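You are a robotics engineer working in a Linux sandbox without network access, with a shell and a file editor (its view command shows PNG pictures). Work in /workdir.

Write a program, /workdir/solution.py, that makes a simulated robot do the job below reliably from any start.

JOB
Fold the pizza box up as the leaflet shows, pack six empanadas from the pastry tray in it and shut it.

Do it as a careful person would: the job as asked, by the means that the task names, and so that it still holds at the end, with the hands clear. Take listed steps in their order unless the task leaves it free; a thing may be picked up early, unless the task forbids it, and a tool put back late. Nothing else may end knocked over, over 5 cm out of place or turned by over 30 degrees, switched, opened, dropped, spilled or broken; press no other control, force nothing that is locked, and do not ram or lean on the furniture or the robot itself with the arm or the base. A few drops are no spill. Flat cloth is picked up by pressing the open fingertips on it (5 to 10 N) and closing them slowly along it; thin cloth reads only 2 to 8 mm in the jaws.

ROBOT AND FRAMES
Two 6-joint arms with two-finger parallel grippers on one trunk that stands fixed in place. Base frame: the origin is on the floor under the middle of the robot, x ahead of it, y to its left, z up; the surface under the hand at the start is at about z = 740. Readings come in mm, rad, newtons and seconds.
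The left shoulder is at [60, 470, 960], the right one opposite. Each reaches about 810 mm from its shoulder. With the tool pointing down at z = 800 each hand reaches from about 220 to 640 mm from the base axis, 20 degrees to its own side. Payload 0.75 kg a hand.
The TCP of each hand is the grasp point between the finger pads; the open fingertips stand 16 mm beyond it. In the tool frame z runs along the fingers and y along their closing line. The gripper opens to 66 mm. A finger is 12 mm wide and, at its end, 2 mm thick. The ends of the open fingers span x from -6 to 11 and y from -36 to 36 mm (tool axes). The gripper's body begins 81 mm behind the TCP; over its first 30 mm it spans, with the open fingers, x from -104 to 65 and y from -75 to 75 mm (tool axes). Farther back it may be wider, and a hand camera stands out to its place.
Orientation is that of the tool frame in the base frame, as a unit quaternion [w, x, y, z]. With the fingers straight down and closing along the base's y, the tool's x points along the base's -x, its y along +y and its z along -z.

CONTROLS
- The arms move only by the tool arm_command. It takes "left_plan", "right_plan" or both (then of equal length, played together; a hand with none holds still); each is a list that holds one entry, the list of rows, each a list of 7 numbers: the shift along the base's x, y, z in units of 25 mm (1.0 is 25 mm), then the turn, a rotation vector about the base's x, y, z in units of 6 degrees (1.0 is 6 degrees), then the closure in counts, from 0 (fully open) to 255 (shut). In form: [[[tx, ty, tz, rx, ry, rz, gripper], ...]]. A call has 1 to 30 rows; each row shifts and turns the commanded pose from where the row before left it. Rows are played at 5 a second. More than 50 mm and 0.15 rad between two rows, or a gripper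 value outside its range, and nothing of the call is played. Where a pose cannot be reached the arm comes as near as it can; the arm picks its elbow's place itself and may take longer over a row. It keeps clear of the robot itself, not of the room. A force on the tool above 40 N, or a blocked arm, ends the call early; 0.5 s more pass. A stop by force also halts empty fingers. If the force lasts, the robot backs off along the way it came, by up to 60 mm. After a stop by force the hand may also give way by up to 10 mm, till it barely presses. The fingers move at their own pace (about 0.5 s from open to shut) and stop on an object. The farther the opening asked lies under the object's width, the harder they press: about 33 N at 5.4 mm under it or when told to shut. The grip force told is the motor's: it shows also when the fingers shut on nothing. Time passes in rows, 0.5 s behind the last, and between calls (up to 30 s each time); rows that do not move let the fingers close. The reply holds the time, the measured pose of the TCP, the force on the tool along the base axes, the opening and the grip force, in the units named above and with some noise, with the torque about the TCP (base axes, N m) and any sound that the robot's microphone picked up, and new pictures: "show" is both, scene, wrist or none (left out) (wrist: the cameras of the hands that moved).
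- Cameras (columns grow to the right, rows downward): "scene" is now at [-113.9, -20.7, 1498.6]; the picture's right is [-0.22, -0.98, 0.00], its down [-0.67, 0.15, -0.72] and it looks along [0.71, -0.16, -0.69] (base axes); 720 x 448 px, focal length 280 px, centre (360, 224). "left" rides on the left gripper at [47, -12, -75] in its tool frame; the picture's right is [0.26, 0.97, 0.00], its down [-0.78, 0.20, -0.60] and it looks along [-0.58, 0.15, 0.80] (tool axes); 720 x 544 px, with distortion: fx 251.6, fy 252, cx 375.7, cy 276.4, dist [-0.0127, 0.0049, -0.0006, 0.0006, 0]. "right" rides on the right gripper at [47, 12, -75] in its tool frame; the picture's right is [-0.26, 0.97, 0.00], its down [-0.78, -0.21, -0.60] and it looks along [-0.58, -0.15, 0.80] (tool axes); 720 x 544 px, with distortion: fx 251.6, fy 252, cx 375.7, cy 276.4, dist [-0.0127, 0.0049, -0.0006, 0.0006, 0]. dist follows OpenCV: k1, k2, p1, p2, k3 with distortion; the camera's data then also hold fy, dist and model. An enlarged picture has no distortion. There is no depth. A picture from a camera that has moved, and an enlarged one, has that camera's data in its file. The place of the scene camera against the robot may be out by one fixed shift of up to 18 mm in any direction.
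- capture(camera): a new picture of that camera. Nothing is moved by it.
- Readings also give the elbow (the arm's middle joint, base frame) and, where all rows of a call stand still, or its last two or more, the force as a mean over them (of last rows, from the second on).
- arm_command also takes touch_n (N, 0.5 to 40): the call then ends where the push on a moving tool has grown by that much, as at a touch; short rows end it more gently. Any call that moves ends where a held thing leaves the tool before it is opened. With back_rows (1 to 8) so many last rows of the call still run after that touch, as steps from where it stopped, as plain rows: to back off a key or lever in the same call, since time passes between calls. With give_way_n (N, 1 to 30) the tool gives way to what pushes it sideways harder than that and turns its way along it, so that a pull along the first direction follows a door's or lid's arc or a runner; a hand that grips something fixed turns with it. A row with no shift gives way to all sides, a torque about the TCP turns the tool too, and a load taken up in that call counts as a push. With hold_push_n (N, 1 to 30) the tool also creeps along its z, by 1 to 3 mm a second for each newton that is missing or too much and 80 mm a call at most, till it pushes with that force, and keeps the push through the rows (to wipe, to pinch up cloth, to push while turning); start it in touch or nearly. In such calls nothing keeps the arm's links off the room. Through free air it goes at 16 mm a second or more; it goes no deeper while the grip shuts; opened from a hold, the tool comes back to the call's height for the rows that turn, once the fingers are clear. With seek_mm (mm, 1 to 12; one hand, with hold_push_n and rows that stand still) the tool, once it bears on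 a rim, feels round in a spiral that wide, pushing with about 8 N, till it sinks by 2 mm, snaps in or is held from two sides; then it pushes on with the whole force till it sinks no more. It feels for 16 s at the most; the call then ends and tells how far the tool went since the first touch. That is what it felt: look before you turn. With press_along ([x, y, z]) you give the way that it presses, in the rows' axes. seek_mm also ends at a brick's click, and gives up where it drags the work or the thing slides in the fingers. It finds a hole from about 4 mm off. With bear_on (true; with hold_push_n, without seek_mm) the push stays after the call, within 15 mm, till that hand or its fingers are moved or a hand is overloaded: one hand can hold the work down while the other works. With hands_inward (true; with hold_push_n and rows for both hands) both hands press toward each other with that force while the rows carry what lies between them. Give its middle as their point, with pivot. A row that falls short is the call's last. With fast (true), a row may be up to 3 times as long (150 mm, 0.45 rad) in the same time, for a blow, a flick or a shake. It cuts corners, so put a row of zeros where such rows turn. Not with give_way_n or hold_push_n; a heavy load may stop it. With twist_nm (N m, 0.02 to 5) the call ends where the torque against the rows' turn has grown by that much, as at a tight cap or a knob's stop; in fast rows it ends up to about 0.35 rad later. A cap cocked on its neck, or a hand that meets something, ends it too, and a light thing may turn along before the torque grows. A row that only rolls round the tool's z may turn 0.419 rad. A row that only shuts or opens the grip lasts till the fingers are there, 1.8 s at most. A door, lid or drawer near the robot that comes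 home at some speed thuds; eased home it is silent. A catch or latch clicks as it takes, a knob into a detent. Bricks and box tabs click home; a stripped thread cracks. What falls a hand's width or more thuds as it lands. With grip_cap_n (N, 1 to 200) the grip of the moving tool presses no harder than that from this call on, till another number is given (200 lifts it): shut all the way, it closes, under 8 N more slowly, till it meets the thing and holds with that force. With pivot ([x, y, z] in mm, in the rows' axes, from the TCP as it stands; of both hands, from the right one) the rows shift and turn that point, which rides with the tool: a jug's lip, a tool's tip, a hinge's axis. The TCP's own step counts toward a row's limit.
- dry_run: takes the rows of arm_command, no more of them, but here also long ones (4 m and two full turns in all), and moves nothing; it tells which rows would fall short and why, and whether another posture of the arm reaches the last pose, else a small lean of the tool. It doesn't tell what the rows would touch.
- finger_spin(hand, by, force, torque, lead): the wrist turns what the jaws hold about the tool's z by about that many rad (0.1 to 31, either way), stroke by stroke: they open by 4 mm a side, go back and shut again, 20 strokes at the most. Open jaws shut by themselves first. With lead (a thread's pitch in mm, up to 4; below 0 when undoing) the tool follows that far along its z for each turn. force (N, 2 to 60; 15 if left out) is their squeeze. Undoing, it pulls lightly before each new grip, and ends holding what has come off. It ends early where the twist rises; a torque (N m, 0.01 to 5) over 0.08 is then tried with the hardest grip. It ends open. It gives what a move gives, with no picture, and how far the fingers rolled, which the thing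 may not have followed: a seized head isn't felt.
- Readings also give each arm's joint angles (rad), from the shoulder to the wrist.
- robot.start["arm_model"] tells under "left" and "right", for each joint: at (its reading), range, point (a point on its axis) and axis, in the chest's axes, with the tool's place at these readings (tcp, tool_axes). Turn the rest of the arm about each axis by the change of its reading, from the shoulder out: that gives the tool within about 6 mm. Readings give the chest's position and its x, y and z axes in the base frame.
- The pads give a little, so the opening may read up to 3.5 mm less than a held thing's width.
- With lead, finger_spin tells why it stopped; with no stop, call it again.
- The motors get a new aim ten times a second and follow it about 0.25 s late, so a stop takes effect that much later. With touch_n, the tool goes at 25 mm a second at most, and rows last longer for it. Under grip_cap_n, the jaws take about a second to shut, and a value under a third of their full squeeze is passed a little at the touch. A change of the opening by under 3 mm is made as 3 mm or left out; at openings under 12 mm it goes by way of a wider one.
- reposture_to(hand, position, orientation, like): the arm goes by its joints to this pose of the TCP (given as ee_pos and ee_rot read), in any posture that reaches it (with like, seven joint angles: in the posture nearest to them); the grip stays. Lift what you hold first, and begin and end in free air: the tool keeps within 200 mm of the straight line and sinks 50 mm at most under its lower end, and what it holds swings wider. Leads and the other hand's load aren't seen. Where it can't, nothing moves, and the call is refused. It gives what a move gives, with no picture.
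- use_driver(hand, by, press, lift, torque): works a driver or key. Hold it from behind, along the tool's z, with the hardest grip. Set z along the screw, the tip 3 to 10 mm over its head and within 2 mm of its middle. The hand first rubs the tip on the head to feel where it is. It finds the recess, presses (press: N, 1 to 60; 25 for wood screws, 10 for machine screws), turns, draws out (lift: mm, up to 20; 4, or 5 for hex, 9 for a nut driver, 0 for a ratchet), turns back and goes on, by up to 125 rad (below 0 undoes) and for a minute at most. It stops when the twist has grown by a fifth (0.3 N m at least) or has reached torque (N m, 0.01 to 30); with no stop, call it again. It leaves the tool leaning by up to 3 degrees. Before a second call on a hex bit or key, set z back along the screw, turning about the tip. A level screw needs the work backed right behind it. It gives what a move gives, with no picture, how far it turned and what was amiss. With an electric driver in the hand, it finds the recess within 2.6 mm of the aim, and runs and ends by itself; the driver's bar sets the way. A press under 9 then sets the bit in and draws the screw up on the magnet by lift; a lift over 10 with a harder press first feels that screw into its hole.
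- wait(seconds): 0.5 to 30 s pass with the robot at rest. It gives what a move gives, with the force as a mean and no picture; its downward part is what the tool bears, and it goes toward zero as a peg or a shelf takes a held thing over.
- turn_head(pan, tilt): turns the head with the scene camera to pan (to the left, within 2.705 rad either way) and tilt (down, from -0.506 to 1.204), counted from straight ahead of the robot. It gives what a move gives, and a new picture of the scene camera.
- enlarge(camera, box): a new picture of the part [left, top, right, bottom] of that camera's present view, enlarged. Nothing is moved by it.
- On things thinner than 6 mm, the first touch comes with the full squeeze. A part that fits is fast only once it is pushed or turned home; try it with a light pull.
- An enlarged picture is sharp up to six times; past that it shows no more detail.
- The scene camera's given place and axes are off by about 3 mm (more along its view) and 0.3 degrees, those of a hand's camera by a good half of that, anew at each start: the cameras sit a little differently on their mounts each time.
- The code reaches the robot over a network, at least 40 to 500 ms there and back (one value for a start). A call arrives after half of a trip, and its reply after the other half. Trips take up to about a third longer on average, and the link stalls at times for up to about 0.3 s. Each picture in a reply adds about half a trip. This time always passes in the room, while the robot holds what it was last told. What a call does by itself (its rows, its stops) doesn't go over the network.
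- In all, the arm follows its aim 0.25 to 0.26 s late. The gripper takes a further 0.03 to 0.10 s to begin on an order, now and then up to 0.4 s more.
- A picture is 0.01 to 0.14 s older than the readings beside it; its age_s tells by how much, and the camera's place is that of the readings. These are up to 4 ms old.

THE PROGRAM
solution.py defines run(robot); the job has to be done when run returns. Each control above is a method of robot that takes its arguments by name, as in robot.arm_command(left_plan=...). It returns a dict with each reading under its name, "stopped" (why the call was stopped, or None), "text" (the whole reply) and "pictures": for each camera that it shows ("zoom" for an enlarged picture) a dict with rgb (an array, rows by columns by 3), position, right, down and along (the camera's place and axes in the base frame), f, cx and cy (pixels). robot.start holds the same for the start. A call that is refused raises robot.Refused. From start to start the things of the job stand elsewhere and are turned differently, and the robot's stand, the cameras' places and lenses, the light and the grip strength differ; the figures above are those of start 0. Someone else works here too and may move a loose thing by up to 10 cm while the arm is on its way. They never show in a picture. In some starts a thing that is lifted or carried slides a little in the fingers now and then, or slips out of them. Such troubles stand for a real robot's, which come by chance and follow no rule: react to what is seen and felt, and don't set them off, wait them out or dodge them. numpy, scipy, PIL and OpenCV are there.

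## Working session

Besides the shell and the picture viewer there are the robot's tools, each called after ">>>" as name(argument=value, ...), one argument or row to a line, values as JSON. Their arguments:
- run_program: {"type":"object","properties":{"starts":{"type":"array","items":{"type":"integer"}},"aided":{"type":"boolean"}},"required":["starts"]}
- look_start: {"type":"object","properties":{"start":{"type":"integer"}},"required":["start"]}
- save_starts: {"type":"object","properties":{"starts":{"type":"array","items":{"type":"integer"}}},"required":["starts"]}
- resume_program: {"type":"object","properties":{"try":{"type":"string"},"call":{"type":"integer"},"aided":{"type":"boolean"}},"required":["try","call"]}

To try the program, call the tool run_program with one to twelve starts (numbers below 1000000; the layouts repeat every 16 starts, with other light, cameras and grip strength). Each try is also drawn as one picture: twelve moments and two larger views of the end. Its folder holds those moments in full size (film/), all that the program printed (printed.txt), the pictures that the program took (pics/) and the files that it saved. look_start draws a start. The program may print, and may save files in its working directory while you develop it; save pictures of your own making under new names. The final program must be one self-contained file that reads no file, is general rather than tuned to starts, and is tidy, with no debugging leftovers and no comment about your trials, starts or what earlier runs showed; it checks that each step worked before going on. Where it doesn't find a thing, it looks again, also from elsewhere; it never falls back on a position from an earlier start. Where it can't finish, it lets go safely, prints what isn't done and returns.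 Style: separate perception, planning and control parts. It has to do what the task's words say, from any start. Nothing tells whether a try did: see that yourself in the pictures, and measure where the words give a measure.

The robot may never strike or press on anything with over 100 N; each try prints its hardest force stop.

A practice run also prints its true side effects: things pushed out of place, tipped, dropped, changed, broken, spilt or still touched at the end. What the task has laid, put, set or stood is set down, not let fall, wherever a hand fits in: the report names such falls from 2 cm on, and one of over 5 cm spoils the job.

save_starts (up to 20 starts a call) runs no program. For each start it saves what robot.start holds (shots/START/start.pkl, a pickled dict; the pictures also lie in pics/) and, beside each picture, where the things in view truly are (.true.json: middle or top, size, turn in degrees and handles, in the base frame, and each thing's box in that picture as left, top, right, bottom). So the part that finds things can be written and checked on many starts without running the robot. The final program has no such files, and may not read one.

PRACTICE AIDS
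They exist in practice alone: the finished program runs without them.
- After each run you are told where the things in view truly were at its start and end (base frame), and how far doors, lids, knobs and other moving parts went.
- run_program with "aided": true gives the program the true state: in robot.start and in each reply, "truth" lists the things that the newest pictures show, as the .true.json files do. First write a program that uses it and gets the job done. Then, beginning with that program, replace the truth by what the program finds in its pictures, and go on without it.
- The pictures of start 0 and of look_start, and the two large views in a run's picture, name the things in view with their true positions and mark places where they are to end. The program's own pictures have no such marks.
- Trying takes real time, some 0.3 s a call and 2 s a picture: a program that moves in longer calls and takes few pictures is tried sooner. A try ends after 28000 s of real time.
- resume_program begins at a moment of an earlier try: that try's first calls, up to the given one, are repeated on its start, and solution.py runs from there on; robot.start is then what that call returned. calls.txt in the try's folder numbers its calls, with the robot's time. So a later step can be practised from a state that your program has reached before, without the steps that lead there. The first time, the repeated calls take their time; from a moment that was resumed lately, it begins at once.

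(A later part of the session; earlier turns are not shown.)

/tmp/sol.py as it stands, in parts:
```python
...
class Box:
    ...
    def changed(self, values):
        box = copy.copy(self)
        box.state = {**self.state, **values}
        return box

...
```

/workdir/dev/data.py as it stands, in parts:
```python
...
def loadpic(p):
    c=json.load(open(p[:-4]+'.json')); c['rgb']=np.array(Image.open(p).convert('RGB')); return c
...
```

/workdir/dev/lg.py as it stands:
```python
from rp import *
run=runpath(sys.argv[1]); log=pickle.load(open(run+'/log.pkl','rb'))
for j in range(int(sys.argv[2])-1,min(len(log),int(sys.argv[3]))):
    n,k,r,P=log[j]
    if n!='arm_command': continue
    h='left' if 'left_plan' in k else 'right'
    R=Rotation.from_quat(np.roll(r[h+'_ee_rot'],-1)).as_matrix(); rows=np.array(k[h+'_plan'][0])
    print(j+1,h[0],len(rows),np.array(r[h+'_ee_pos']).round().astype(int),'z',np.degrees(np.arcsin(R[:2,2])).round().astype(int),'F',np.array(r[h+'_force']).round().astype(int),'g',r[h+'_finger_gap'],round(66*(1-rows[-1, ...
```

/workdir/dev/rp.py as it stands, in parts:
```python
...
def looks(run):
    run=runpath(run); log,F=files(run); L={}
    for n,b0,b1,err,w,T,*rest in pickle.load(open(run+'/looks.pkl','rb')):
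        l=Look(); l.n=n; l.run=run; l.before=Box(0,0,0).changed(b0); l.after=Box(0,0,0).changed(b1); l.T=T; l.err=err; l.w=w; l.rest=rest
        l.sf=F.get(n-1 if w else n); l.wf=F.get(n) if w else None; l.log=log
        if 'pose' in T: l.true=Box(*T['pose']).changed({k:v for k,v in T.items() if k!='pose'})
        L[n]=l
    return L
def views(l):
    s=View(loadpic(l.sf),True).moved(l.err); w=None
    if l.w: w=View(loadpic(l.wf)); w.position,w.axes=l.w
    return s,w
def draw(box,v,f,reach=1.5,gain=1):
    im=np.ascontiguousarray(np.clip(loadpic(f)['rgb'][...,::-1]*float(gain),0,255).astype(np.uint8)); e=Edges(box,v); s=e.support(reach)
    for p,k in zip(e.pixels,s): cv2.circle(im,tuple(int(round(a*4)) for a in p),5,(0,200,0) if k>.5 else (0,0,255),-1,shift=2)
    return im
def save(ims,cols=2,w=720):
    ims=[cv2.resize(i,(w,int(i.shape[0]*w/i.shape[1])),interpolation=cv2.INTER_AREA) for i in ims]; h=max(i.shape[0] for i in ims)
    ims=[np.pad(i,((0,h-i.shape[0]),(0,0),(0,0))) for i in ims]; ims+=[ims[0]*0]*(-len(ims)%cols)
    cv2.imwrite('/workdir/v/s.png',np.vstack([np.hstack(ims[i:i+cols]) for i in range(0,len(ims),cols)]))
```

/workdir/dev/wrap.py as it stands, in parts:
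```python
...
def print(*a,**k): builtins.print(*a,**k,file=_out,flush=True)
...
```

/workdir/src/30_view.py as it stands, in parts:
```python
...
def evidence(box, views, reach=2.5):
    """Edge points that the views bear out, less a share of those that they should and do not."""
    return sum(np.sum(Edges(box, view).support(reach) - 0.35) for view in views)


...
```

```bash
cd /workdir; cat src/50_arm.py; sed -n 1,75p src/20_box.py
```

```text
# =============================================================================
# Arm control
# =============================================================================

SIDES = {"left": -1, "right": 1}
OPEN, TIP = 66.0, 16.0
LINKS = np.array([[0, 0, 0], [0, 0, 0], [59.55, 0, 300], [0, 0, 300], [0, 0, 0], [0, 0, 199.7]])
ROLLS = (True, False, False, True, False, True)
LOWEST = np.array([-3.01, -1.77, 0.08, -3.01, 0.0, -3.01])
HIGHEST = np.array([3.01, 1.18, 3.06, 3.01, 2.15, 3.01])
FRICTION = np.radians([0.17, 0.3, 0.42, 0.16, 0.2, 0.2])     # by which the joints trail
LOADED_FRICTION = np.radians([0, 0.75, 0, 0, 0, 0])
SAG = np.radians([0, 1.15, 0.35, 0.35, 0.25, 0])
STIFFNESS = np.array([180.0, 205, 230, 70, 120, 30])          # N m / rad

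Pose = namedtuple("Pose", "point axes gap wrench", defaults=(np.zeros(6),))
Shot = namedtuple("Shot", "view joints place axes")     # with the camera's place on the hand


def tip_pose(tip, axes, gap, force=(0, 0, 0), finger=0, asked=None):
    """The pose that has a fingertip (finger +1 or -1; 0: between them) push at a point."""
    lever = axes @ [0, finger * gap / 2, TIP]
    return Pose(tip - lever, axes, gap if asked is None else asked,
                np.r_[force, np.cross(lever, force) / 1000])


def shifted(pose, shift, gap=None):
    return Pose(pose.point + shift, pose.axes, pose.gap if gap is None else gap)


def shoulder(hand):
    return np.array([60.0, -470.0 * SIDES[hand], 960.0])


def forward(hand, joints):
    """TCP, tool axes, Jacobian and the share of the arm's weight that each joint bears."""
    point, axes, places, spins = shoulder(hand), np.eye(3), [], []
    for angle, link, roll in zip(np.degrees(joints), LINKS, ROLLS):
        point = point + axes @ link
        places.append(point)
        spins.append(SIDES[hand] * axes[:, 2] if roll else axes[:, 1])
        axes = axes @ (rz(SIDES[hand] * angle) if roll else ry(angle))
    places, spins = np.array(places), np.array(spins)
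    weight = np.zeros(6)
    for centre, count, mass in (((places[1] + places[2]) / 2, 2, 0.8),
                                ((places[2] + places[3]) / 2, 3, 0.6),
                                (places[3], 3, 0.4), (places[3] + 100 * axes[:, 2], 6, 0.8)):
        lever = centre - places[:count]
        weight[:count] += mass * (spins[:count, 1] * lever[:, 0] - spins[:count, 0] * lever[:, 1])
    jacobian = np.vstack([np.cross(spins, point - places).T, spins.T])
    return point, axes, jacobian, weight / [1, 700, 450, 60, 60, 30]


def inverse(hand, point, axes):
    """The joint angles that bring the TCP to a pose with elbow up and wrist bent down, or None."""
    wrist = point - LINKS[5, 2] * axes[:, 2] - shoulder(hand)
    upper, lower, offset = norm(LINKS[2]), LINKS[3, 2], np.arctan2(LINKS[2, 0], LINKS[2, 2])
    cosine = (wrist @ wrist - upper ** 2 - lower ** 2) / (2 * upper * lower)
    if abs(cosine) > 1:
        return None
    bend, heading = np.arccos(cosine), np.arctan2(wrist[1], wrist[0])
    pitch = (np.arctan2(norm(wrist[:2]), wrist[2])
             - np.arctan2(lower * np.sin(bend), upper + lower * np.cos(bend)))
    rest = (rz(np.degrees(heading)) @ ry(np.degrees(pitch + bend))).T @ axes
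    side = SIDES[hand]
    joints = np.array([side * heading, pitch - offset, bend + offset,
                       side * np.arctan2(rest[1, 2], rest[0, 2]),
                       np.arccos(np.clip(rest[2, 2], -1, 1)),
                       side * np.arctan2(rest[2, 1], -rest[2, 0])])
    return joints if (joints > LOWEST).all() and (joints < HIGHEST).all() else None


class Calibration:
    """What a hand's readings are out by, as learnt from the places that its camera saw from."""

    SPREAD = np.r_[np.radians([1, 1, 1, 3, 3, 3]),              # zero points of the joints
                   np.radians([0.1, 0.3, 1, 0.3, 0.3, 0.1]),    # their give under the arm's weight
                   12, 12, 4,                                   # place of the shoulder
                   1.5, 1.5, 2.5]                               # place of the camera on the hand

    def __init__(self, hand):
        self.hand, self.samples = hand, []
        self.values, self.nearby = np.zeros(len(self.SPREAD)), np.zeros(3)

    @property
    def base(self):
        return self.values[12:15]

    @property
    def mount(self):
        return self.values[15:]

    def offsets(self, weight):
        return self.values[:6] + self.values[6:12] * weight

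    def true(self, joints):
        point, axes, _, _ = forward(self.hand, joints + self.offsets(forward(self.hand, joints)[3]))
        return point + self.base + self.nearby, axes

    def solve(self, pose):
        """The readings at which the hand truly has a pose, or None."""
        joints = inverse(self.hand, pose.point - self.base - self.nearby, pose.axes)
        return None if joints is None else joints - self.offsets(forward(self.hand, joints)[3])

    def camera(self, shot):
        """A hand's picture, with its camera where it truly was as far as is known."""
        point, axes = self.true(shot.joints)
        view = copy.copy(shot.view)
        view.position, view.axes = point + axes @ (self.mount + shot.place), axes @ shot.axes
        return view

    def learn(self, sightings):
        """Takes in pairs of a hand's picture and the view that it turned out to be."""
        for shot, seen in sightings:
            axes = seen.axes @ shot.axes.T
            self.samples.append((shot.joints, forward(self.hand, shot.joints)[3],
                                 seen.position - axes @ shot.place, axes))
        scale, miss = np.array([1, 1, 1, 200, 200, 200]) / 0.7, np.zeros(6)
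        for width in (60, 25, 10, 6, 4):
            normal, right = np.diag(self.SPREAD ** -2), -self.values / self.SPREAD ** 2
            for joints, weight, point, axes in self.samples[:7] + self.samples[7:][-25:]:
                tcp, tool, jacobian, _ = forward(self.hand, joints + self.offsets(weight))
                miss = np.r_[point - tcp - self.base - tool @ self.mount, rotvec(axes @ tool.T)]
                slope = scale[:, None] * np.c_[jacobian, jacobian * weight, np.eye(6, 3),
                                               np.eye(6, 3) @ tool]
                trust = 1 / (1 + (norm(scale * miss) / width) ** 2)
                normal += trust * slope.T @ slope
                right += trust * slope.T @ (scale * miss)
            self.values = self.values + np.linalg.solve(normal, right)
        self.nearby = 0.7 * np.clip(miss[:3], -3, 3) * (len(sightings) == 1)

    def shift(self, shift):
        self.values[12:15] += shift
        self.samples = [(q, weight, point + shift, axes) for q, weight, point, axes in self.samples]


class Link:
    """The robot, with its arms, its newest readings and the number of clicks that it has heard."""

    def __init__(self, robot):
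        self.robot, self.readings, self.clicks = robot, robot.start, 0
        self.arms = [Arm(self, hand) for hand in SIDES]

    def call(self, name, **arguments):
        reply = getattr(self.robot, name)(**arguments)
        if "right_ee_pos" in reply:
            self.readings = reply
        self.clicks += sum(line.count("click") for line in reply["text"].splitlines()
                           if "heard" in line)
        return reply

    def wait(self, seconds):
        self.call("wait", seconds=seconds)


class Arm:
    """Moves a soft arm to true poses, allowing for its sag, its friction and the push asked for."""

    def __init__(self, link, hand):
        self.link, self.hand, self.model = link, hand, Calibration(hand)
        self.heading = np.zeros(6)
        self.restart(OPEN)
        self.command = forward(hand, self.joints - SAG * forward(hand, self.joints)[3])[:2]

    def restart(self, gap):
        """Takes up from the measured pose, as the robot does after a stop."""
        self.command, self.joints = self.read_pose(), self.read_joints()
        self.goal = Pose(*self.model.true(self.joints), gap)
        self.bias, self.load = (np.zeros(3), np.eye(3)), np.zeros(6)

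    def recover(self):
        """Takes up its push again, as a stop of either hand ends that of both."""
        self.command = self.read_pose()
        if self.goal.wrench.any():
            self.play([(self.joints, self.goal)], 1, {})

    def read(self, name):
        return np.array(self.link.readings[f"{self.hand}_{name}"], float)

    def read_pose(self):
        return self.read("ee_pos"), Rotation.from_quat(np.roll(self.read("ee_rot"), -1)).as_matrix()

    def read_joints(self):
        joints = np.delete(self.read("joint angles"), 2)
        point, _, jacobian, _ = forward(self.hand, joints)
        slope = jacobian[:3]
        return joints + np.linalg.solve(slope.T @ slope + 1e4 * np.eye(6),
                                        slope.T @ (self.read("ee_pos") - point))

    @property
    def gap(self):
        return float(self.read("finger_gap"))

    @property
    def pose(self):
        return Pose(*self.model.true(self.read_joints()), self.gap)

    def fingertip(self, finger=0):
        point, axes, gap, _ = self.pose
        return point + axes @ [0, finger * gap / 2, TIP]

    def shoot(self):
        view = View(self.link.call("capture", camera=self.hand)["pictures"][self.hand])
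        point, axes = self.read_pose()
        return Shot(view, self.read_joints(), (view.position - point) @ axes, axes.T @ view.axes)

    def view(self):
        return self.model.camera(self.shoot())

    def learn(self, sightings):
        self.model.learn(sightings)
        self.goal = Pose(*self.model.true(self.joints), *self.goal[2:])

    def solve(self, pose):
        joints = self.model.solve(pose)
        if joints is None:
            raise Blocked(f"the {self.hand} hand cannot reach {pose.point.round()}")
        return joints

    def rows(self, joints, gap, wrench):
        """Rows that take the command on to where the joints come to rest at these readings."""
        _, _, jacobian, weight = forward(self.hand, joints)
        load = jacobian.T @ (wrench / [1000, 1000, 1000, 1, 1, 1]) / STIFFNESS
        change = joints + load - self.joints - self.load
        self.heading = np.clip(self.heading + change / np.radians(0.08), -1, 1)
        self.joints, self.load = joints, load
        lag = FRICTION + LOADED_FRICTION * abs(weight - load * STIFFNESS / 7.3)
        point, axes, _, _ = forward(self.hand, joints + lag * self.heading - SAG * weight + load)
        point, axes = point - self.bias[0], axes @ self.bias[1].T
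        shift, turn = point - self.command[0], np.degrees(rotvec(axes @ self.command[1].T))
        self.command = point, axes
        count = int(max(norm(shift) / 48, norm(turn) / 8.4)) + 1
        closure = np.clip(255 * (1 - gap / OPEN), 0, 255)
        return [np.r_[shift / 25 / count, turn / 6 / count, closure].round(5).tolist()] * count

    def play(self, steps, hold, options):
        """Plays (joints, pose) steps. Gives how many were made and why it stopped, if it did."""
        rows, made = [], []
        for i, (joints, pose) in enumerate(steps):
            rows += self.rows(joints, pose.gap, pose.wrench)
            made += [i] * (len(rows) - len(made))
            self.goal = pose
        rows += [[0.0] * 6 + rows[-1][6:]] * hold
        made += [len(steps) - 1] * hold
        for first in range(0, len(rows), 30):
            reply = self.link.call("arm_command", **options,
                                   **{f"{self.hand}_plan": [rows[first:first + 30]]})
            stop = reply["stopped"] or "".join(re.findall("out of reach.*", reply["text"]))
            if stop:
                row = re.search(r"row (\d+)", stop)
                index = made[min(first + int(row[1]) - 1 if row else first, len(made) - 1)]
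                self.restart(steps[index][1].gap)
                for arm in self.link.arms if reply["stopped"] else ():
                    arm.recover()
                return index, stop
        return len(steps), None

    def line(self, poses, step, turn):
        """Steps along straight lines through the poses."""
        steps, start = [], self.goal
        for pose in poses:
            shift, spin = pose.point - start.point, rotvec(pose.axes @ start.axes.T)
            wrench = pose.wrench - start.wrench
            count = max(1, norm(shift) / step, np.degrees(norm(spin)) / turn, norm(wrench[:3]) / 8)
            for t in np.linspace(0, 1, int(np.ceil(count)) + 1)[1:]:
                between = Pose(start.point + t * shift, rotation(t * spin) @ start.axes,
                               start.gap + t * (pose.gap - start.gap), start.wrench + t * wrench)
                steps.append((self.solve(between), between))
            start = pose
        return steps

    def attempt(self, *poses, step=25, turn=6, hold=1, **options):
        """Goes through the poses until anything stops the hand. Tells whether it came through."""
        return self.play(self.line(poses, step, turn), hold, options)[1] is None

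    def follow(self, steps, hold, options):
        """Plays steps, going on where a thing has left the grip or a pose is just out of reach."""
        for _ in range(5):
            made, stop = self.play(steps, hold, options)
            if stop is None:
                return
            if "out of reach" in stop and norm(steps[made][1].point - self.goal.point) < 12:
                made += 1
            elif "held thing" not in stop:
                break
            steps = steps[made:]
            if not steps:
                return
        raise Blocked(f"the {self.hand} hand was stopped")

    def push(self, *poses, step=25, turn=6, hold=1, **options):
        """Goes through the poses in touch with the work, whether or not it stays in the grip."""
        self.follow(self.line(poses, step, turn), hold, options)

    def move(self, *poses, **options):
        """Goes through the poses in free air, and notes what the arm then is off by."""
        self.push(*poses, **options)
        self.note_bias()

    def note_bias(self):
        point, axes, _, _ = forward(self.hand, self.read_joints())
        wanted_point, wanted_axes, _, _ = forward(self.hand, self.joints)
        self.nudge(wanted_point - point, wanted_axes.T @ axes)

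    def nudge(self, shift, turn=np.eye(3)):
        self.bias = (self.bias[0] - shift, turn @ self.bias[1])

    def travel(self, pose, hold=1):
        """Goes to a pose by the joints, through free air, and no lower than the way's ends."""
        start, end = self.joints, self.solve(pose)
        floor = min(self.goal.point[2], pose.point[2])
        count = int(max(abs(end - start) @ [18, 18, 14, 3, 5, 0], abs(end - start).sum() * 5,
                        abs(end - start).max() * 8)) + 1
        steps = []
        for t in np.linspace(0, 1, count + 1)[1:]:
            joints = start + t * (end - start)
            slope = forward(self.hand, joints)[2][:3, :3]
            lack = max(0, floor - self.model.true(joints)[0][2])
            joints[:3] += np.linalg.solve(slope.T @ slope + 900 * np.eye(3), slope[2] * lack)
            steps.append((joints, Pose(*self.model.true(joints), pose.gap)))
        self.follow(steps, hold, {})
        self.note_bias()

    def rise(self, height, gap=None):
        """Goes straight up till the TCP is at least this high over the table."""
        lift = max(0, TABLE + height - self.goal.point[2])
        self.move(shifted(self.goal, lift * UP, gap), grip_cap_n=200)


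# =============================================================================
# Box model
#
# Box frame: origin under the middle of the base, +Y toward the front wall,
# +X toward the far side. Panels are given as they lie in the flat blank.
# =============================================================================

CARD = 3.0
SIDE_X, EAR_Y, WALL_Y, WING_X = 126.5, 108.2, 111.6, 122.0
WALL, TOP, INNER, LID, SIDE, WING, FLAP = 49.3, 6.6, 47.0, 213.1, 49.5, 40.3, 41.2
TOP_Y = WALL_Y + WALL
INNER_Y = TOP_Y + TOP
FLAP_Y = -(WALL_Y + WALL + LID)


class Panel:
    """A stiff piece of card, hinged to its parent, with points along its outline."""

    def __init__(self, parent, hinge, out, outline, creases, holes=()):
        self.parent = parent
        self.hinge = np.array([*hinge, CARD / 2])
        self.out = np.array([*out, 0.0])
        self.axis = np.cross(self.out, UP)
        self.outline = np.array(outline, float)
        self.length = float(((self.outline - hinge) @ out).max())
        points, normals, cut = [], [], []
        for k, ring in enumerate(np.array(ring, float) for ring in (outline, *holes)):
            sense = np.sign(cv2.contourArea(ring.astype(np.float32), True)) * (-1 if k else 1)
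            for i, (a, b) in enumerate(zip(ring, np.roll(ring, -1, axis=0))):
                size = norm(b - a)
                for t in np.linspace(2.5, size - 2.5, int(size / 6) + 1) if size > 9 else []:
                    points.append(a + t * (b - a) / size)
                    normals.append(sense * np.array([b[1] - a[1], a[0] - b[0]]) / size)
                    cut.append(k > 0 or i not in creases)
        self.points, self.normals = np.reshape(points, (-1, 2)), np.reshape(normals, (-1, 2))
        self.cut = np.array(cut, bool)
        hull = cv2.convexHull(self.outline.astype(np.float32))[:, 0].astype(float)
        sides = np.roll(hull, -1, axis=0) - hull
        self.bounds = np.c_[sides[:, 1], -sides[:, 0]] / norm(sides, axis=1)[:, None]
        self.limits = np.sum(self.bounds * hull, axis=1)


def make_panels():
    def mirrored(half):
        return half + [(-x, y) for x, y in reversed(half)]

    slots = [[(s * 52, 102.7), (s * 88, 102.7), (s * 88, 106.5), (s * 52, 106.5)] for s in (1, -1)]
    panels = {"base": Panel(None, (0, 0), (1, 0),
                            mirrored([(SIDE_X, -WALL_Y), (SIDE_X, WALL_Y)]), range(4), slots)}
    for name, s in (("far", 1), ("near", -1)):
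        panels[name + " side"] = Panel(
            "base", (s * SIDE_X, 0), (s, 0),
            [(s * SIDE_X, -EAR_Y), (s * 176, -EAR_Y), (s * 176, EAR_Y), (s * SIDE_X, EAR_Y)],
            (0, 2, 3))
        for end, e, tip, shoulder in (("front", 1, 167.9, 147.7), ("back", -1, 163.2, 144.4)):
            outline = [(130.5, EAR_Y), (130.5, tip), (164.2, tip), (174.1, shoulder), (174.1, EAR_Y)]
            panels[f"{name} {end} ear"] = Panel(name + " side", (s * SIDE_X, e * EAR_Y), (0, e),
                                                [(s * x, e * y) for x, y in outline], (4,))
    panels["front wall"] = Panel("base", (0, WALL_Y), (0, 1),
                                 mirrored([(128.7, WALL_Y), (128.7, TOP_Y)]), (1, 3))
    panels["wall top"] = Panel("front wall", (0, TOP_Y), (0, 1),
                               mirrored([(124.4, TOP_Y), (124.4, INNER_Y)]), (1, 3))
    panels["inner wall"] = Panel(
        "wall top", (0, INNER_Y), (0, 1),
        mirrored([(124.4, INNER_Y), (121.7, 214.3), (88, 214.3), (86, 217.4), (57, 217.4),
                  (55, 214.5)]), (11,))
    panels["back wall"] = Panel("base", (0, -WALL_Y), (0, -1),
                                mirrored([(127.6, -WALL_Y), (127.6, -TOP_Y)]), (1, 3))
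    panels["lid"] = Panel("back wall", (0, -TOP_Y), (0, -1),
                          mirrored([(WING_X, -TOP_Y), (WING_X, FLAP_Y)]), range(4))
    for name, s in (("far", 1), ("near", -1)):
        outline = [(WING_X, -166.4), (132, -173), (147, -185.5), (162.3, -210), (162.3, -353),
                   (WING_X, -367.9)]
        panels[name + " wing"] = Panel("lid", (s * WING_X, 0), (s, 0),
                                       [(s * x, y) for x, y in outline], (5,))
```

```bash
cd /workdir; cat dev/o.py | head -30; cat dev/y1.py; for s in 26 27; do echo == $s; python3 dev/o.py 081_start$s CK3 | head -32 | cut -c1-220; done
```

```text
import sys,re,glob
# o.py run [from] [to] [width]
a=sys.argv[1:]+[None]*3
L=open(glob.glob(f'/workdir/runs/{a[0]}*/out.txt')[0]).read().split('\n')
def ix(x,d):
    if not x: return d
    if re.fullmatch(r'-?\d+',x): return int(x)
    return next((i for i,l in enumerate(L) if x in l),d)
for l in L[ix(a[1],0):ix(a[2],len(L))]:
    l=re.sub(r' [fn][bf]e=(8\d|9\d)(?![/\d])','',l); l=re.sub(r' (fs|ns|fw|iw|wt)=(89|90|91)(?![/\d])','',l)
    l=re.sub(r' +',' ',l).replace('[ ','[').replace(' ]',']')
    print(l[:int(a[3] or 170)])
_push=Arm.push
def push(self,*p,**k):
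    f=sys._getframe(1); f=f.f_back if f.f_code.co_name=="move" else f
    if f.f_code.co_name not in WATCH: return _push(self,*p,**k)
    for q in ([[x] for x in p] if f.f_code.co_name in SPLIT else [p]):
        _push(self,*q,**k)
        b=D.job.box; a=_all(D.job); b=Box(*(D.T['pose']+[8,6,-.5])) if SPLIT else b
        print('   ',f.f_lineno,self.hand[0],b.local(self.fingertip(1)).round(),b.local(self.fingertip(-1)).round(),'F',self.read('force').round(),'g',self.gap,a)
        if PICS and f.f_code.co_name in SPLIT: D.job.camera.enlarge(np.array([self.fingertip(-1)]),70); D.job.link.call('capture',camera='right')
Arm.push=push
WATCH=('raise_front','lift_lid','fork_wing','bring_lid_over','tuck_and_press'); SPLIT=(); PICS=False
== 26
CK3 call 328 t 741 real 979 fs=80 iw=1 ns=82 wt=48 [398.6 -260.2 1.8]
== folding the front wall up and over and locking its tabs
 look#335 404,-258,2 e[5.2 2.5 0.] s0.77 w0.78 [0.9 0.6 0.3] 
 holding fs=80 fw=87 iw=1 ns=82 wt=49 [399.6 -262.6 2.9]
 stop#357 held raise_front:1572
 raised fw=85 iw=12 wt=94 [399.7 -263.4 2.9]
 look#367 404,-261,3 e[4.8 2.5 0.1] s0.72 fw=87/85 wt=100/94 iw=4/12 fs=90/90 ns=90/90 WRONG
 stop#371 left hand): the arm was blocked push_inner_wall:1587
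 BLOCKED the left hand was stopped ['attempt:1653', 'g:1940', 'push_inner_wall:1587']
 look#377 393,-254,-5 e[3.2 2.3 0.7] s0.55 
 look#385 395,-254,-5 e[5.3 1.9 0.2] s0.70 fw=48/51 wt=61/56 iw=11/8 fs=86/85 ns=87/87 
 look#387 395,-254,-5 e[5.3 1.9 0.2] s0.71 
 look#391 422,-248,-1 e[4.9 2.9 0.1] s0.70 
 look#393 422,-248,-1 e[5. 2.8 -0.] s0.68 
 look#397 406,-263,-1 e[4.8 2.6 0.1] s0.71 
 placed front wall in 12
 look#404 406,-263,-1 e[4.9 2.6 0.1] s0.71 w0.86 [-1.6 -1.6 -0.7] 
 holding fs=85 fw=1 fw=86 iw=8 ns=86 wt=56 [401.4 -265.6 -0.7]
 stop#416 held raise_front:1572
 raised fw=1 fw=73 iw=22 wt=88 [401.2 -270.2 0.5]
 look#425 406,-268,1 e[5.2 2.3 0.] s0.71 fw=71/73 wt=106/88 iw=12/22 fs=90/90 ns=90/90 WRONG
 look#433 410,-264,0 e[4.9 2.5 0.] s0.70 fw=48/51 wt=68/56 iw=4/9 fs=85/85 ns=87/87 WRONG
 look#441 410,-264,0 e[4.8 2.6 0.] s0.71 w0.86 [-0.9 -1.3 -0.3] 
 holding fs=85 fw=1 fw=85 iw=9 ns=86 wt=56 [405.2 -266.2 0.5]
 stop#453 held raise_front:1572
 raised fw=1 fw=75 iw=24 wt=87 [405.6 -269. 1.3]
 look#462 410,-267,1 e[4.8 2.3 -0.] s0.67 fw=73/75 wt=112/87 iw=4/24 fs=90/90 ns=90/90 WRONG
 look#470 411,-264,1 e[4.7 2.7 0.] s0.75 fw=48/51 wt=159/56 iw=-32/10 fs=85/85 ns=87/87 WRONG
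 look#478 411,-264,1 e[4.8 2.7 -0.] s0.76 w0.65 [0.3 -2. 0.3] 
 holding fs=85 fw=1 fw=86 iw=10 ns=86 wt=56 [406.4 -266.4 1.2]
 raised fw=1 fw=46 iw=22 wt=93 [413.9 -299.6 0.8]
 look#497 419,-298,1 e[5.7 1.2 -0.1] s0.56 fw=44/46 wt=147/93 iw=-46/22 fs=83/89 ns=87/89 WRONG
== 27
CK3 call 411 t 1038 real 1289 fs=79 iw=18 ns=81 wt=41 [405.4 -261.4 -0.7]
== folding the front wall up and over and locking its tabs
 look#418 409,-259,-1 e[3.4 2.8 -0.1] s0.75 w0.63 [1.6 1.5 0.8] 
 holding fs=79 fw=78 iw=18 ns=81 wt=45 [405.8 -268.4 1.6]
 stop#441 held raise_front:1572
 raised fw=73 iw=39 wt=76 [405.8 -268.4 1.6]
 look#450 409,-266,2 e[3.1 2.8 -0.] s0.62 fw=72/73 wt=88/76 iw=23/39 fs=90/90 ns=90/90 WRONG
 look#458 411,-262,1 e[3.3 2.9 -0.1] s0.65 fw=43/46 wt=59/46 iw=12/20 fs=85/85 ns=86/86 WRONG
 look#466 411,-262,2 e[3.3 3. -0.] s0.67 w0.76 [-0. 2. -2.3] 
 holding fs=84 fw=87 iw=20 ns=85 wt=42 [407.6 -265.4 1.7]
 stop#478 held raise_front:1572
 raised fw=71 iw=43 wt=73 [408. -271.2 3.6]
 look#487 411,-269,3 e[3. 2.4 -0.1] s0.64 fw=70/71 wt=116/73 iw=1/43 fs=90/90 ns=90/90 WRONG
 look#495 412,-262,3 e[3.6 2.6 -0.] s0.69 fw=47/49 wt=151/46 iw=-83/23 fs=85/85 ns=86/86 WRONG
 look#497 412,-262,3 e[3.7 2.3 0.] s0.70 
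 look#501 399,-261,0 e[3.8 2.8 -0.1] s0.68 
 placed front wall in 6
 look#509 399,-261,0 e[3.8 2.7 -0.1] s0.68 w0.64 [-0.8 -4.8 0.5] 
 holding fs=84 fw=84 iw=22 ns=85 wt=46 [395.6 -264.2 0.4]
 stop#521 held raise_front:1572
 raised fw=72 iw=44 wt=72 [395.4 -268. 1.3]
 look#530 399,-265,1 e[3.7 2.7 -0.1] s0.63 fw=70/72 wt=102/72 iw=4/44 fs=90/90 ns=89/90 WRONG
 look#538 400,-259,1 e[3.5 3. -0.2] s0.66 fw=47/49 wt=148/46 iw=-79/24 fs=85/85 ns=86/86 WRONG
 look#546 400,-260,1 e[3.6 2.7 -0.1] s0.66 w0.67 [0.3 1.3 -0.4] 
 holding fs=84 fw=87 iw=24 ns=85 wt=46 [396.6 -262.2 1.3]
 stop#558 held raise_front:1572
 raised fw=72 iw=46 wt=71 [397.6 -266.4 2.4]
 look#567 401,-264,2 e[3.3 2.9 -0.1] s0.62 fw=70/72 wt=116/71 iw=2/46 fs=90/90 ns=90/90 WRONG
 look#575 402,-257,2 e[3.6 2.7 -0.2] s0.71 fw=47/49 wt=151/46 iw=-80/25 fs=85/85 ns=85/86 WRONG
 look#583 402,-257,2 e[3.7 2.4 -0.1] s0.70 w0.71 [-0. -3.2 0.8] 
 holding fs=84 fw=82 iw=25 ns=85 wt=46 [398.8 -259.4 2.5]
 stop#595 held raise_front:1572
```

```bash
cd /workdir/dev; python3 lg.py 081_start26 367 373 | cut -c1-330; cat rp.py | head -60; cd ..; sed -n '/^def edge_fit/,$p' src/30_view.py | head -5; grep -n "^def \|^class " src/30_view.py
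```

```text
368 r 7 [ 484 -160  856] z [-12   0] F [-8 -6  0] g 56.1 56 f 0  
369 r 3 [ 478 -163  811] z [-13  -1] F [1 2 2] g 56.1 56 f 0  
370 r 9 [ 482 -164  797] z [-13   0] F [-6 -2 22] g 45.4 36 f 27  
371 l 11 [ 319 -155  799] z [ 10 -40] F [-5  8  1] g 8.6 8 f 1 STOP 
372 r 2 [ 484 -158  798] z [-12   1] F [ 2  2 13] g 37.2 36 f 4  
373 r 4 [ 483 -159  798] z [-12   1] F [-3 -2  2] g 51.0 51 f 0  
# offline replay of looks
from data import *
import types, time
G=src(); globals().update({k:v for k,v in G.items() if not k.startswith('__')})
_m=types.ModuleType('sol'); _m.__dict__.update(G); sys.modules['sol']=_m
np.set_printoptions(precision=1,suppress=True,linewidth=200)
class Look: pass
def runpath(r): return r if r.startswith('/') else '/workdir/runs/'+r
def files(run):
    """call number -> picture file"""
    log=pickle.load(open(run+'/log.pkl','rb')); F={}
    for f in sorted(glob.glob(run+'/pics/*.json'),key=lambda f:int(f.split('/')[-1].split('_')[0])):
        if 'true' in f or f.split('/')[-1].startswith('000_'): continue
        F.setdefault(f.split('_')[-1][:-5],[]).append(f[:-5]+'.png')
    want={}
    for j,(n,k,r,P) in enumerate(log):
        for cam in P: want.setdefault(cam,[]).append(j+1)
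    out={}
    for cam,js in want.items():
        fs=F.get(cam,[]); fs=fs[len(fs)-len(js):] if len(fs)>len(js) else fs
        out.update(zip(js,fs))
    return log,out
def looks(run):
    run=runpath(run); log,F=files(run); L={}
    for n,b0,b1,err,w,T,*rest in pickle.load(open(run+'/looks.pkl','rb')):
        l=Look(); l.n=n; l.run=run; l.before=Box(0,0,0).changed(b0); l.after=Box(0,0,0).changed(b1); l.T=T; l.err=err; l.w=w; l.rest=rest
        l.sf=F.get(n-1 if w else n); l.wf=F.get(n) if w else None; l.log=log
        if 'pose' in T: l.true=Box(*T['pose']).changed({k:v for k,v in T.items() if k!='pose'})
        L[n]=l
    return L
def views(l):
    s=View(loadpic(l.sf),True).moved(l.err); w=None
    if l.w: w=View(loadpic(l.wf)); w.position,w.axes=l.w
    return s,w
def draw(box,v,f,reach=1.5,gain=1):
    im=np.ascontiguousarray(np.clip(loadpic(f)['rgb'][...,::-1]*float(gain),0,255).astype(np.uint8)); e=Edges(box,v); s=e.support(reach)
    for p,k in zip(e.pixels,s): cv2.circle(im,tuple(int(round(a*4)) for a in p),5,(0,200,0) if k>.5 else (0,0,255),-1,shift=2)
    return im
def save(ims,cols=2,w=720):
    ims=[cv2.resize(i,(w,int(i.shape[0]*w/i.shape[1])),interpolation=cv2.INTER_AREA) for i in ims]; h=max(i.shape[0] for i in ims)
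    ims=[np.pad(i,((0,h-i.shape[0]),(0,0),(0,0))) for i in ims]; ims+=[ims[0]*0]*(-len(ims)%cols)
    cv2.imwrite('/workdir/v/s.png',np.vstack([np.hstack(ims[i:i+cols]) for i in range(0,len(ims),cols)]))
12:class View:
65:def outward(mapping, points, along, out):
74:def table_grid(centre, half, pitch, z):
81:class Edges:
149:def fit(box, views, names, slack, reaches=(12, 6, 3, 2)):
186:def slide(box, view, radius, turn, pitch=4.0):
218:def locate(box, view, radius, turn):
225:def evidence(box, views, reach=2.5):
230:def likeliest(box, views, choices):
235:def agreement(box, view):
```

```bash
cd /workdir; sed -n '81,148p;225,240p' src/30_view.py; sed -n '/^def track/,$p' src/45_eyes.py; cd dev; cat > /tmp/t.py <<'E'
from rp import *
L=looks('081_start16'); l=L[383]; s,w=views(l)
t=l.after.changed({'wall top':48.,'inner wall':7.})
save([draw(l.after,s,l.sf),draw(l.after,w,l.wf),draw(t,s,l.sf),draw(t,w,l.wf)],2,640)
for a in range(42,90,3):
    b=l.after.changed({'wall top':float(a)}); print(a,round(evidence(b,[s])),round(evidence(b,[w])),end=' | ')
E
cp /tmp/t.py t_.py; python3 t_.py
```

```text
class Edges:
    """The points at which a view should show white card ending: against the table, or at
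    either rim of one of its brown cut edges."""

    def __init__(self, box, view, clear=2.5):
        frames = box.frames()
        parts = []
        for i, ((name, p), (turn, shift)) in enumerate(zip(PANELS.items(), frames)):
            if box.encloses(name):
                continue
            rays = (view.position - shift) @ turn - np.c_[p.points, np.full(len(p.cut), CARD / 2)]
            size, facing = norm(rays, axis=1), np.sign(rays[:, 2:])
            width = CARD * np.sum(rays[:, :2] * p.normals, axis=1) / size ** 2 * view.focal[0]
            band, face = p.cut & (width > 1.2), abs(rays[:, 2]) / size > 0.15
            out, across = p.normals @ turn[:, :2].T, facing * turn[:, 2]
            near, far = (np.c_[p.points, CARD / 2 * (1 + side * facing)] for side in (1, -1))
            for flat, way, chosen, behind in (
                    (near, out, face & ~band, -1), (near, -across, face & band, 0),
                    (near, -across, band & ~face, 1), (far, across, band, 1)):
                parts.append(np.c_[np.tile([i, behind], (len(flat), 1)), flat, way,
                                   np.cross(out, turn[:, 2])][chosen])
        parts = np.vstack(parts)
        self.view, self.panel, behind = view, parts[:, 0].astype(int), parts[:, 1]
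        self.flat, out, along = np.hsplit(parts[:, 2:], 3)
        points = self.points(box)
        normal, scale = outward(view.project, points, along, out)
        beside = points - out * (behind * np.minimum(clear / scale, 25))[:, None]
        backed = np.isfinite(self.cover(beside, frames, view, 0.0))
        keep = (self.cover(points, frames, view, 1.0) > 0.985) & (backed * behind >= 0)
        keep &= (backed | (behind <= 0)) & ((points - view.position) @ view.axes[:, 2] > 30)
        self.unmasked = tuple(part[keep & (behind <= 0)] for part in (points, along, out))
        keep &= view.shows(points)
        self.panel, self.flat = self.panel[keep], self.flat[keep]
        self.pixels, self.normal = view.project(points[keep]), normal[keep]

    def cover(self, points, frames, view, margin):
        """Share of the way from the camera to each point at which another panel is met."""
        nearest = np.full(len(points), np.inf)
        for i, (p, (turn, shift)) in enumerate(zip(PANELS.values(), frames)):
            eye, rays = (view.position - shift) @ turn, (points - view.position) @ turn
            share = (CARD / 2 - eye[2]) / np.where(rays[:, 2] == 0, 1e-9, rays[:, 2])
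            spot = eye[:2] + share[:, None] * rays[:, :2]
            met = (spot @ p.bounds.T < p.limits + margin).all(axis=1) & (share > 0)
            nearest = np.where(met & (self.panel != i), np.minimum(nearest, share), nearest)
        return nearest

    def points(self, box):
        turns, shifts = (np.array(part)[self.panel] for part in zip(*box.frames()))
        return np.einsum("nij,nj->ni", turns, self.flat) + shifts

    def search(self, reach):
        """Offset and strength of the best fall in tone within reach, along each normal."""
        offsets = np.arange(-reach - 1.5, reach + 1.6, 0.5)
        line = self.pixels[:, None] + offsets[:, None] * self.normal[:, None]
        tone = self.view.sample(self.view.tone, line)
        fall = tone[:, :-4] - tone[:, 4:]
        fall[self.view.sample(self.view.hidden, line, 1, 0)[:, 2:-2] > 0] = 0
        offsets = offsets[2:-2]
        best = 1 + np.argmax((fall * (1 - 0.4 * (offsets / (reach + 1)) ** 2))[:, 1:-1], axis=1)
        before, peak, after = (fall[np.arange(len(best)), best + k] for k in (-1, 0, 1))
        fine = 0.25 * (before - after) / np.minimum(before - 2 * peak + after, -1e-6)
        return offsets[best] + np.clip(fine, -0.5, 0.5), peak * (peak >= np.maximum(before, after))

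    def support(self, reach=1.5):
        """For each point, from 0 to 1, how well the picture shows an edge there."""
        return np.clip(self.search(reach)[1] / STEP - 0.5, 0, 1)


def evidence(box, views, reach=2.5):
    """Edge points that the views bear out, less a share of those that they should and do not."""
    return sum(np.sum(Edges(box, view).support(reach) - 0.35) for view in views)


def likeliest(box, views, choices):
    """The box as it is, or with that one of the choices of values which the views bear out best."""
    return max((box.changed(values) for values in [{}, *choices]), key=lambda b: evidence(b, views))


def agreement(box, view):
    """Share of the box's edges in sight that the view shows; 0 where too few are in sight."""
    support = Edges(box, view).support()
    return support.mean() if len(support) >= 25 else 0.0


def track(box, scene, wrist, folds):
    """The box as the views show it now, and the hand's view (if any) with its camera put right.

    folds is a list of dicts; each gives the angles to be tried together for one or two creases.
    """
    box = locate(box, scene, 120, 30)
    views = [scene] + ([align(box, wrist, 1)] if wrist else [])
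    for angles in folds:
        box = likeliest(box, views, [dict(zip(angles, values))
                                     for values in itertools.product(*angles.values())])
    if wrist and folds:
        views[1] = align(box, wrist, 1)
    names = PLACE + list({name: 0 for angles in folds for name in angles})
    box, views = fit(box, views, names, [None, (2.0, 0.5)][:len(views)], (4, 2, 2))
    return box, views[1] if wrist else None


42 137 28 | 45 137 28 | 48 139 28 | 51 158 33 | 54 165 45 | 57 147 29 | 60 137 27 | 63 136 26 | 66 135 30 | 69 136 32 | 72 148 36 | 75 150 39 | 78 155 40 | 81 174 54 | 84 154 30 | 87 140 31 | 
```

View /workdir/v/s.png

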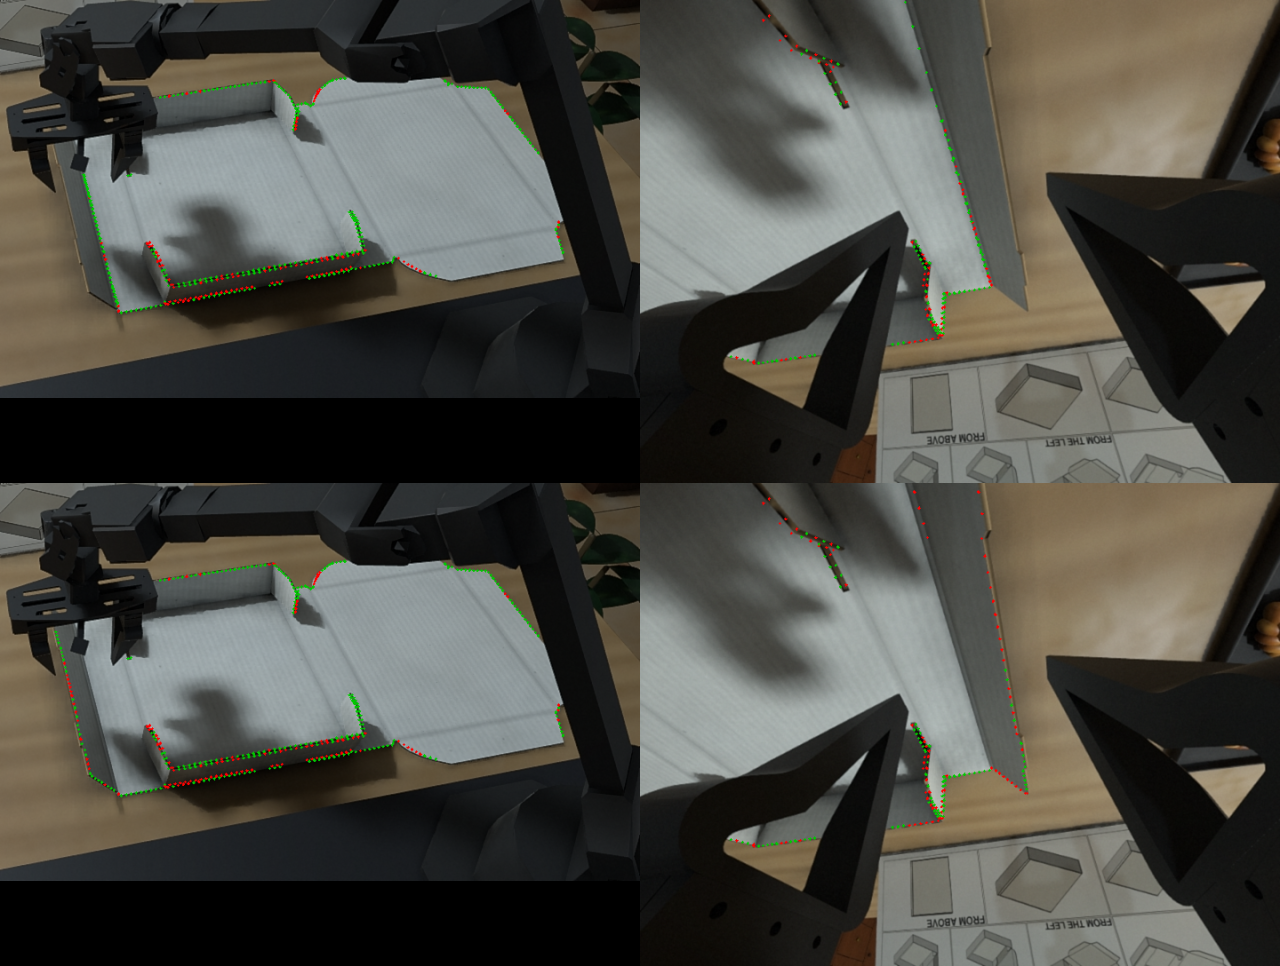

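```bash
cd /workdir; sed -n '1,64p' src/30_view.py; ls dev/*.py | tr '\n' ' '; cd dev; cat > t_.py <<'E'
from rp import *
ims=[]
for r in (17,18,20,22,23,25,26,27,28,29,30,16):
    L=looks(f'081_start{r}'); l=[l for l in L.values() if l.w and l.T.get('wall top',0)>38 and l.rest][0]
    ims.append(loadpic(l.sf)['rgb'][:,:400,::-1])
save(ims,6,250)
print(l.rest)
E
python3 t_.py
```

```text
# =============================================================================
# Perception
# =============================================================================

PLATE_SHADOW = 240.0    # the robot's own plate hides the table nearer than this from its head
PLACE = ["x", "y", "yaw"]
STEP = 0.16             # least fall in tone across the card's edge
WARM = -0.24            # chroma under which a pixel is wood or pastry, not card, tray or robot
ROBOT_CHROMA = ((0.15, 0.25, 0.33, 0.5, 0.55), (-0.36, -0.13, -0.02, 0.03, 1))  # least, by brightness


class View:
    """A picture with its camera. Its tone is high on white card, low on wood and cut edges."""

    def __init__(self, picture, fixed=False):
        self.fixed = fixed
        self.position = np.array(picture["position"], float)
        self.axes = np.array([picture[name] for name in ("right", "down", "along")], float).T
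        self.focal = np.array([picture["f"], picture.get("fy", picture["f"])], float)
        self.centre = np.array([picture["cx"], picture["cy"]], float)
        self.dist = np.array(picture.get("dist", np.zeros(5)), float)
        rgb = cv2.GaussianBlur(picture["rgb"].astype(np.float32), (0, 0), 0.6)
        red, blue = np.log(rgb[..., 0] + 8), np.log(rgb[..., 2] + 8)
        self.chroma = blue - red
        self.tone = blue - 0.6 * red
        self.bright = rgb.max(axis=2) / np.percentile(rgb.max(axis=2), 92)
        square = np.ones((7, 7), np.uint8)
        white = np.median(self.chroma[(self.bright > 0.8) & (self.chroma > WARM)].tolist() or [0])
        grey = cv2.blur(self.chroma, (5, 5)) - white > np.interp(self.bright, *ROBOT_CHROMA)
        robot = cv2.morphologyEx(grey.astype(np.uint8), cv2.MORPH_OPEN, square)
        self.hidden = cv2.dilate(robot, square)

    def moved(self, error):
        """The same picture, from a camera shifted by error[:3] and turned by error[3:]."""
        view = copy.copy(self)
        view.position = self.position + error[:3]
        view.axes = rotation(np.radians(error[3:])) @ self.axes
        return view

    def project(self, points):
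        local = (points - self.position) @ self.axes
        x, y = np.moveaxis(local[..., :2] / np.maximum(local[..., 2:], 1e-3), -1, 0)
        k1, k2, p1, p2, _ = self.dist
        r2 = np.minimum(x * x + y * y, 5.0)
        gain = 1 + k1 * r2 + k2 * r2 * r2
        return self.centre + self.focal * np.stack(
            [x * gain + 2 * p1 * x * y + p2 * (r2 + 2 * x * x),
             y * gain + 2 * p2 * x * y + p1 * (r2 + 2 * y * y)], axis=-1)

    def onto(self, points, z):
        """Where the lines of sight through these points meet the level z."""
        rays = points - self.position
        return self.position + rays * (z - self.position[2]) / np.minimum(rays[..., 2:], -1e-3)

    def shows(self, points):
        """Which points lie in the picture, clear of the robot's dark parts."""
        clear = self.sample(self.hidden, self.project(points), 1, 0) == 0
        clear &= (points - self.position) @ self.axes[:, 2] > 30
        return clear & (self.onto(points, TABLE)[..., 0] > PLATE_SHADOW) if self.fixed else clear

    def sample(self, image, pixels, outside=0.0, order=1):
        return map_coordinates(image, [pixels[..., 1], pixels[..., 0]], order=order, cval=outside)


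dev/_a.py dev/base.py dev/c1.py dev/c2.py dev/c3.py dev/c4.py dev/ctl.py dev/data.py dev/e1.py dev/e10.py dev/e11.py dev/e12.py dev/e13.py dev/e14.py dev/e15.py dev/e16.py dev/e17.py dev/e18.py dev/e19.py dev/e2.py dev/e20.py dev/e21.py dev/e22.py dev/e23.py dev/e24.py dev/e25.py dev/e26.py dev/e27.py dev/e28.py dev/e29.py dev/e3.py dev/e30.py dev/e31.py dev/e32.py dev/e33.py dev/e34.py dev/e35.py dev/e36.py dev/e37.py dev/e38.py dev/e39.py dev/e4.py dev/e40.py dev/e41.py dev/e42.py dev/e43.py dev/e5.py dev/e6.py dev/e7.py dev/e8.py dev/e9.py dev/ed.py dev/flat.py dev/g1.py dev/g2.py dev/harness.py dev/k1.py dev/kin.py dev/lg.py dev/o.py dev/pk.py dev/r1.py dev/r2.py dev/r3.py dev/rp.py dev/sheet.py dev/sk.py dev/sm.py dev/t1.py dev/t10.py dev/t11.py dev/t2.py dev/t3.py dev/t4.py dev/t5.py dev/t6.py dev/t7.py dev/t8.py dev/t9.py dev/t_.py dev/top.py dev/util.py dev/wrap.py dev/x1.py dev/x10.py dev/x11.py dev/x2.py dev/x3.py dev/x4.py dev/x5.py dev/x6.py dev/x7.py dev/x8.py dev/x9.py dev/y1.py dev/y2.py [({'wall top': array([ -3.,   0.,   3.,   6.,   9.,  12.,  15.,  18.,  21.,  24.,  27.,  30.,  33.,  36.,  39.,  42.,  45.,  48.,  51.,  54.,  57.,  60.,  63.,  66.,  69.,  72.,  75.,  78.,  81.,  84.,  87.,  90.,
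        93.,  96.,  99., 102., 105., 108., 111., 114., 117., 120., 123.])},), True]
```

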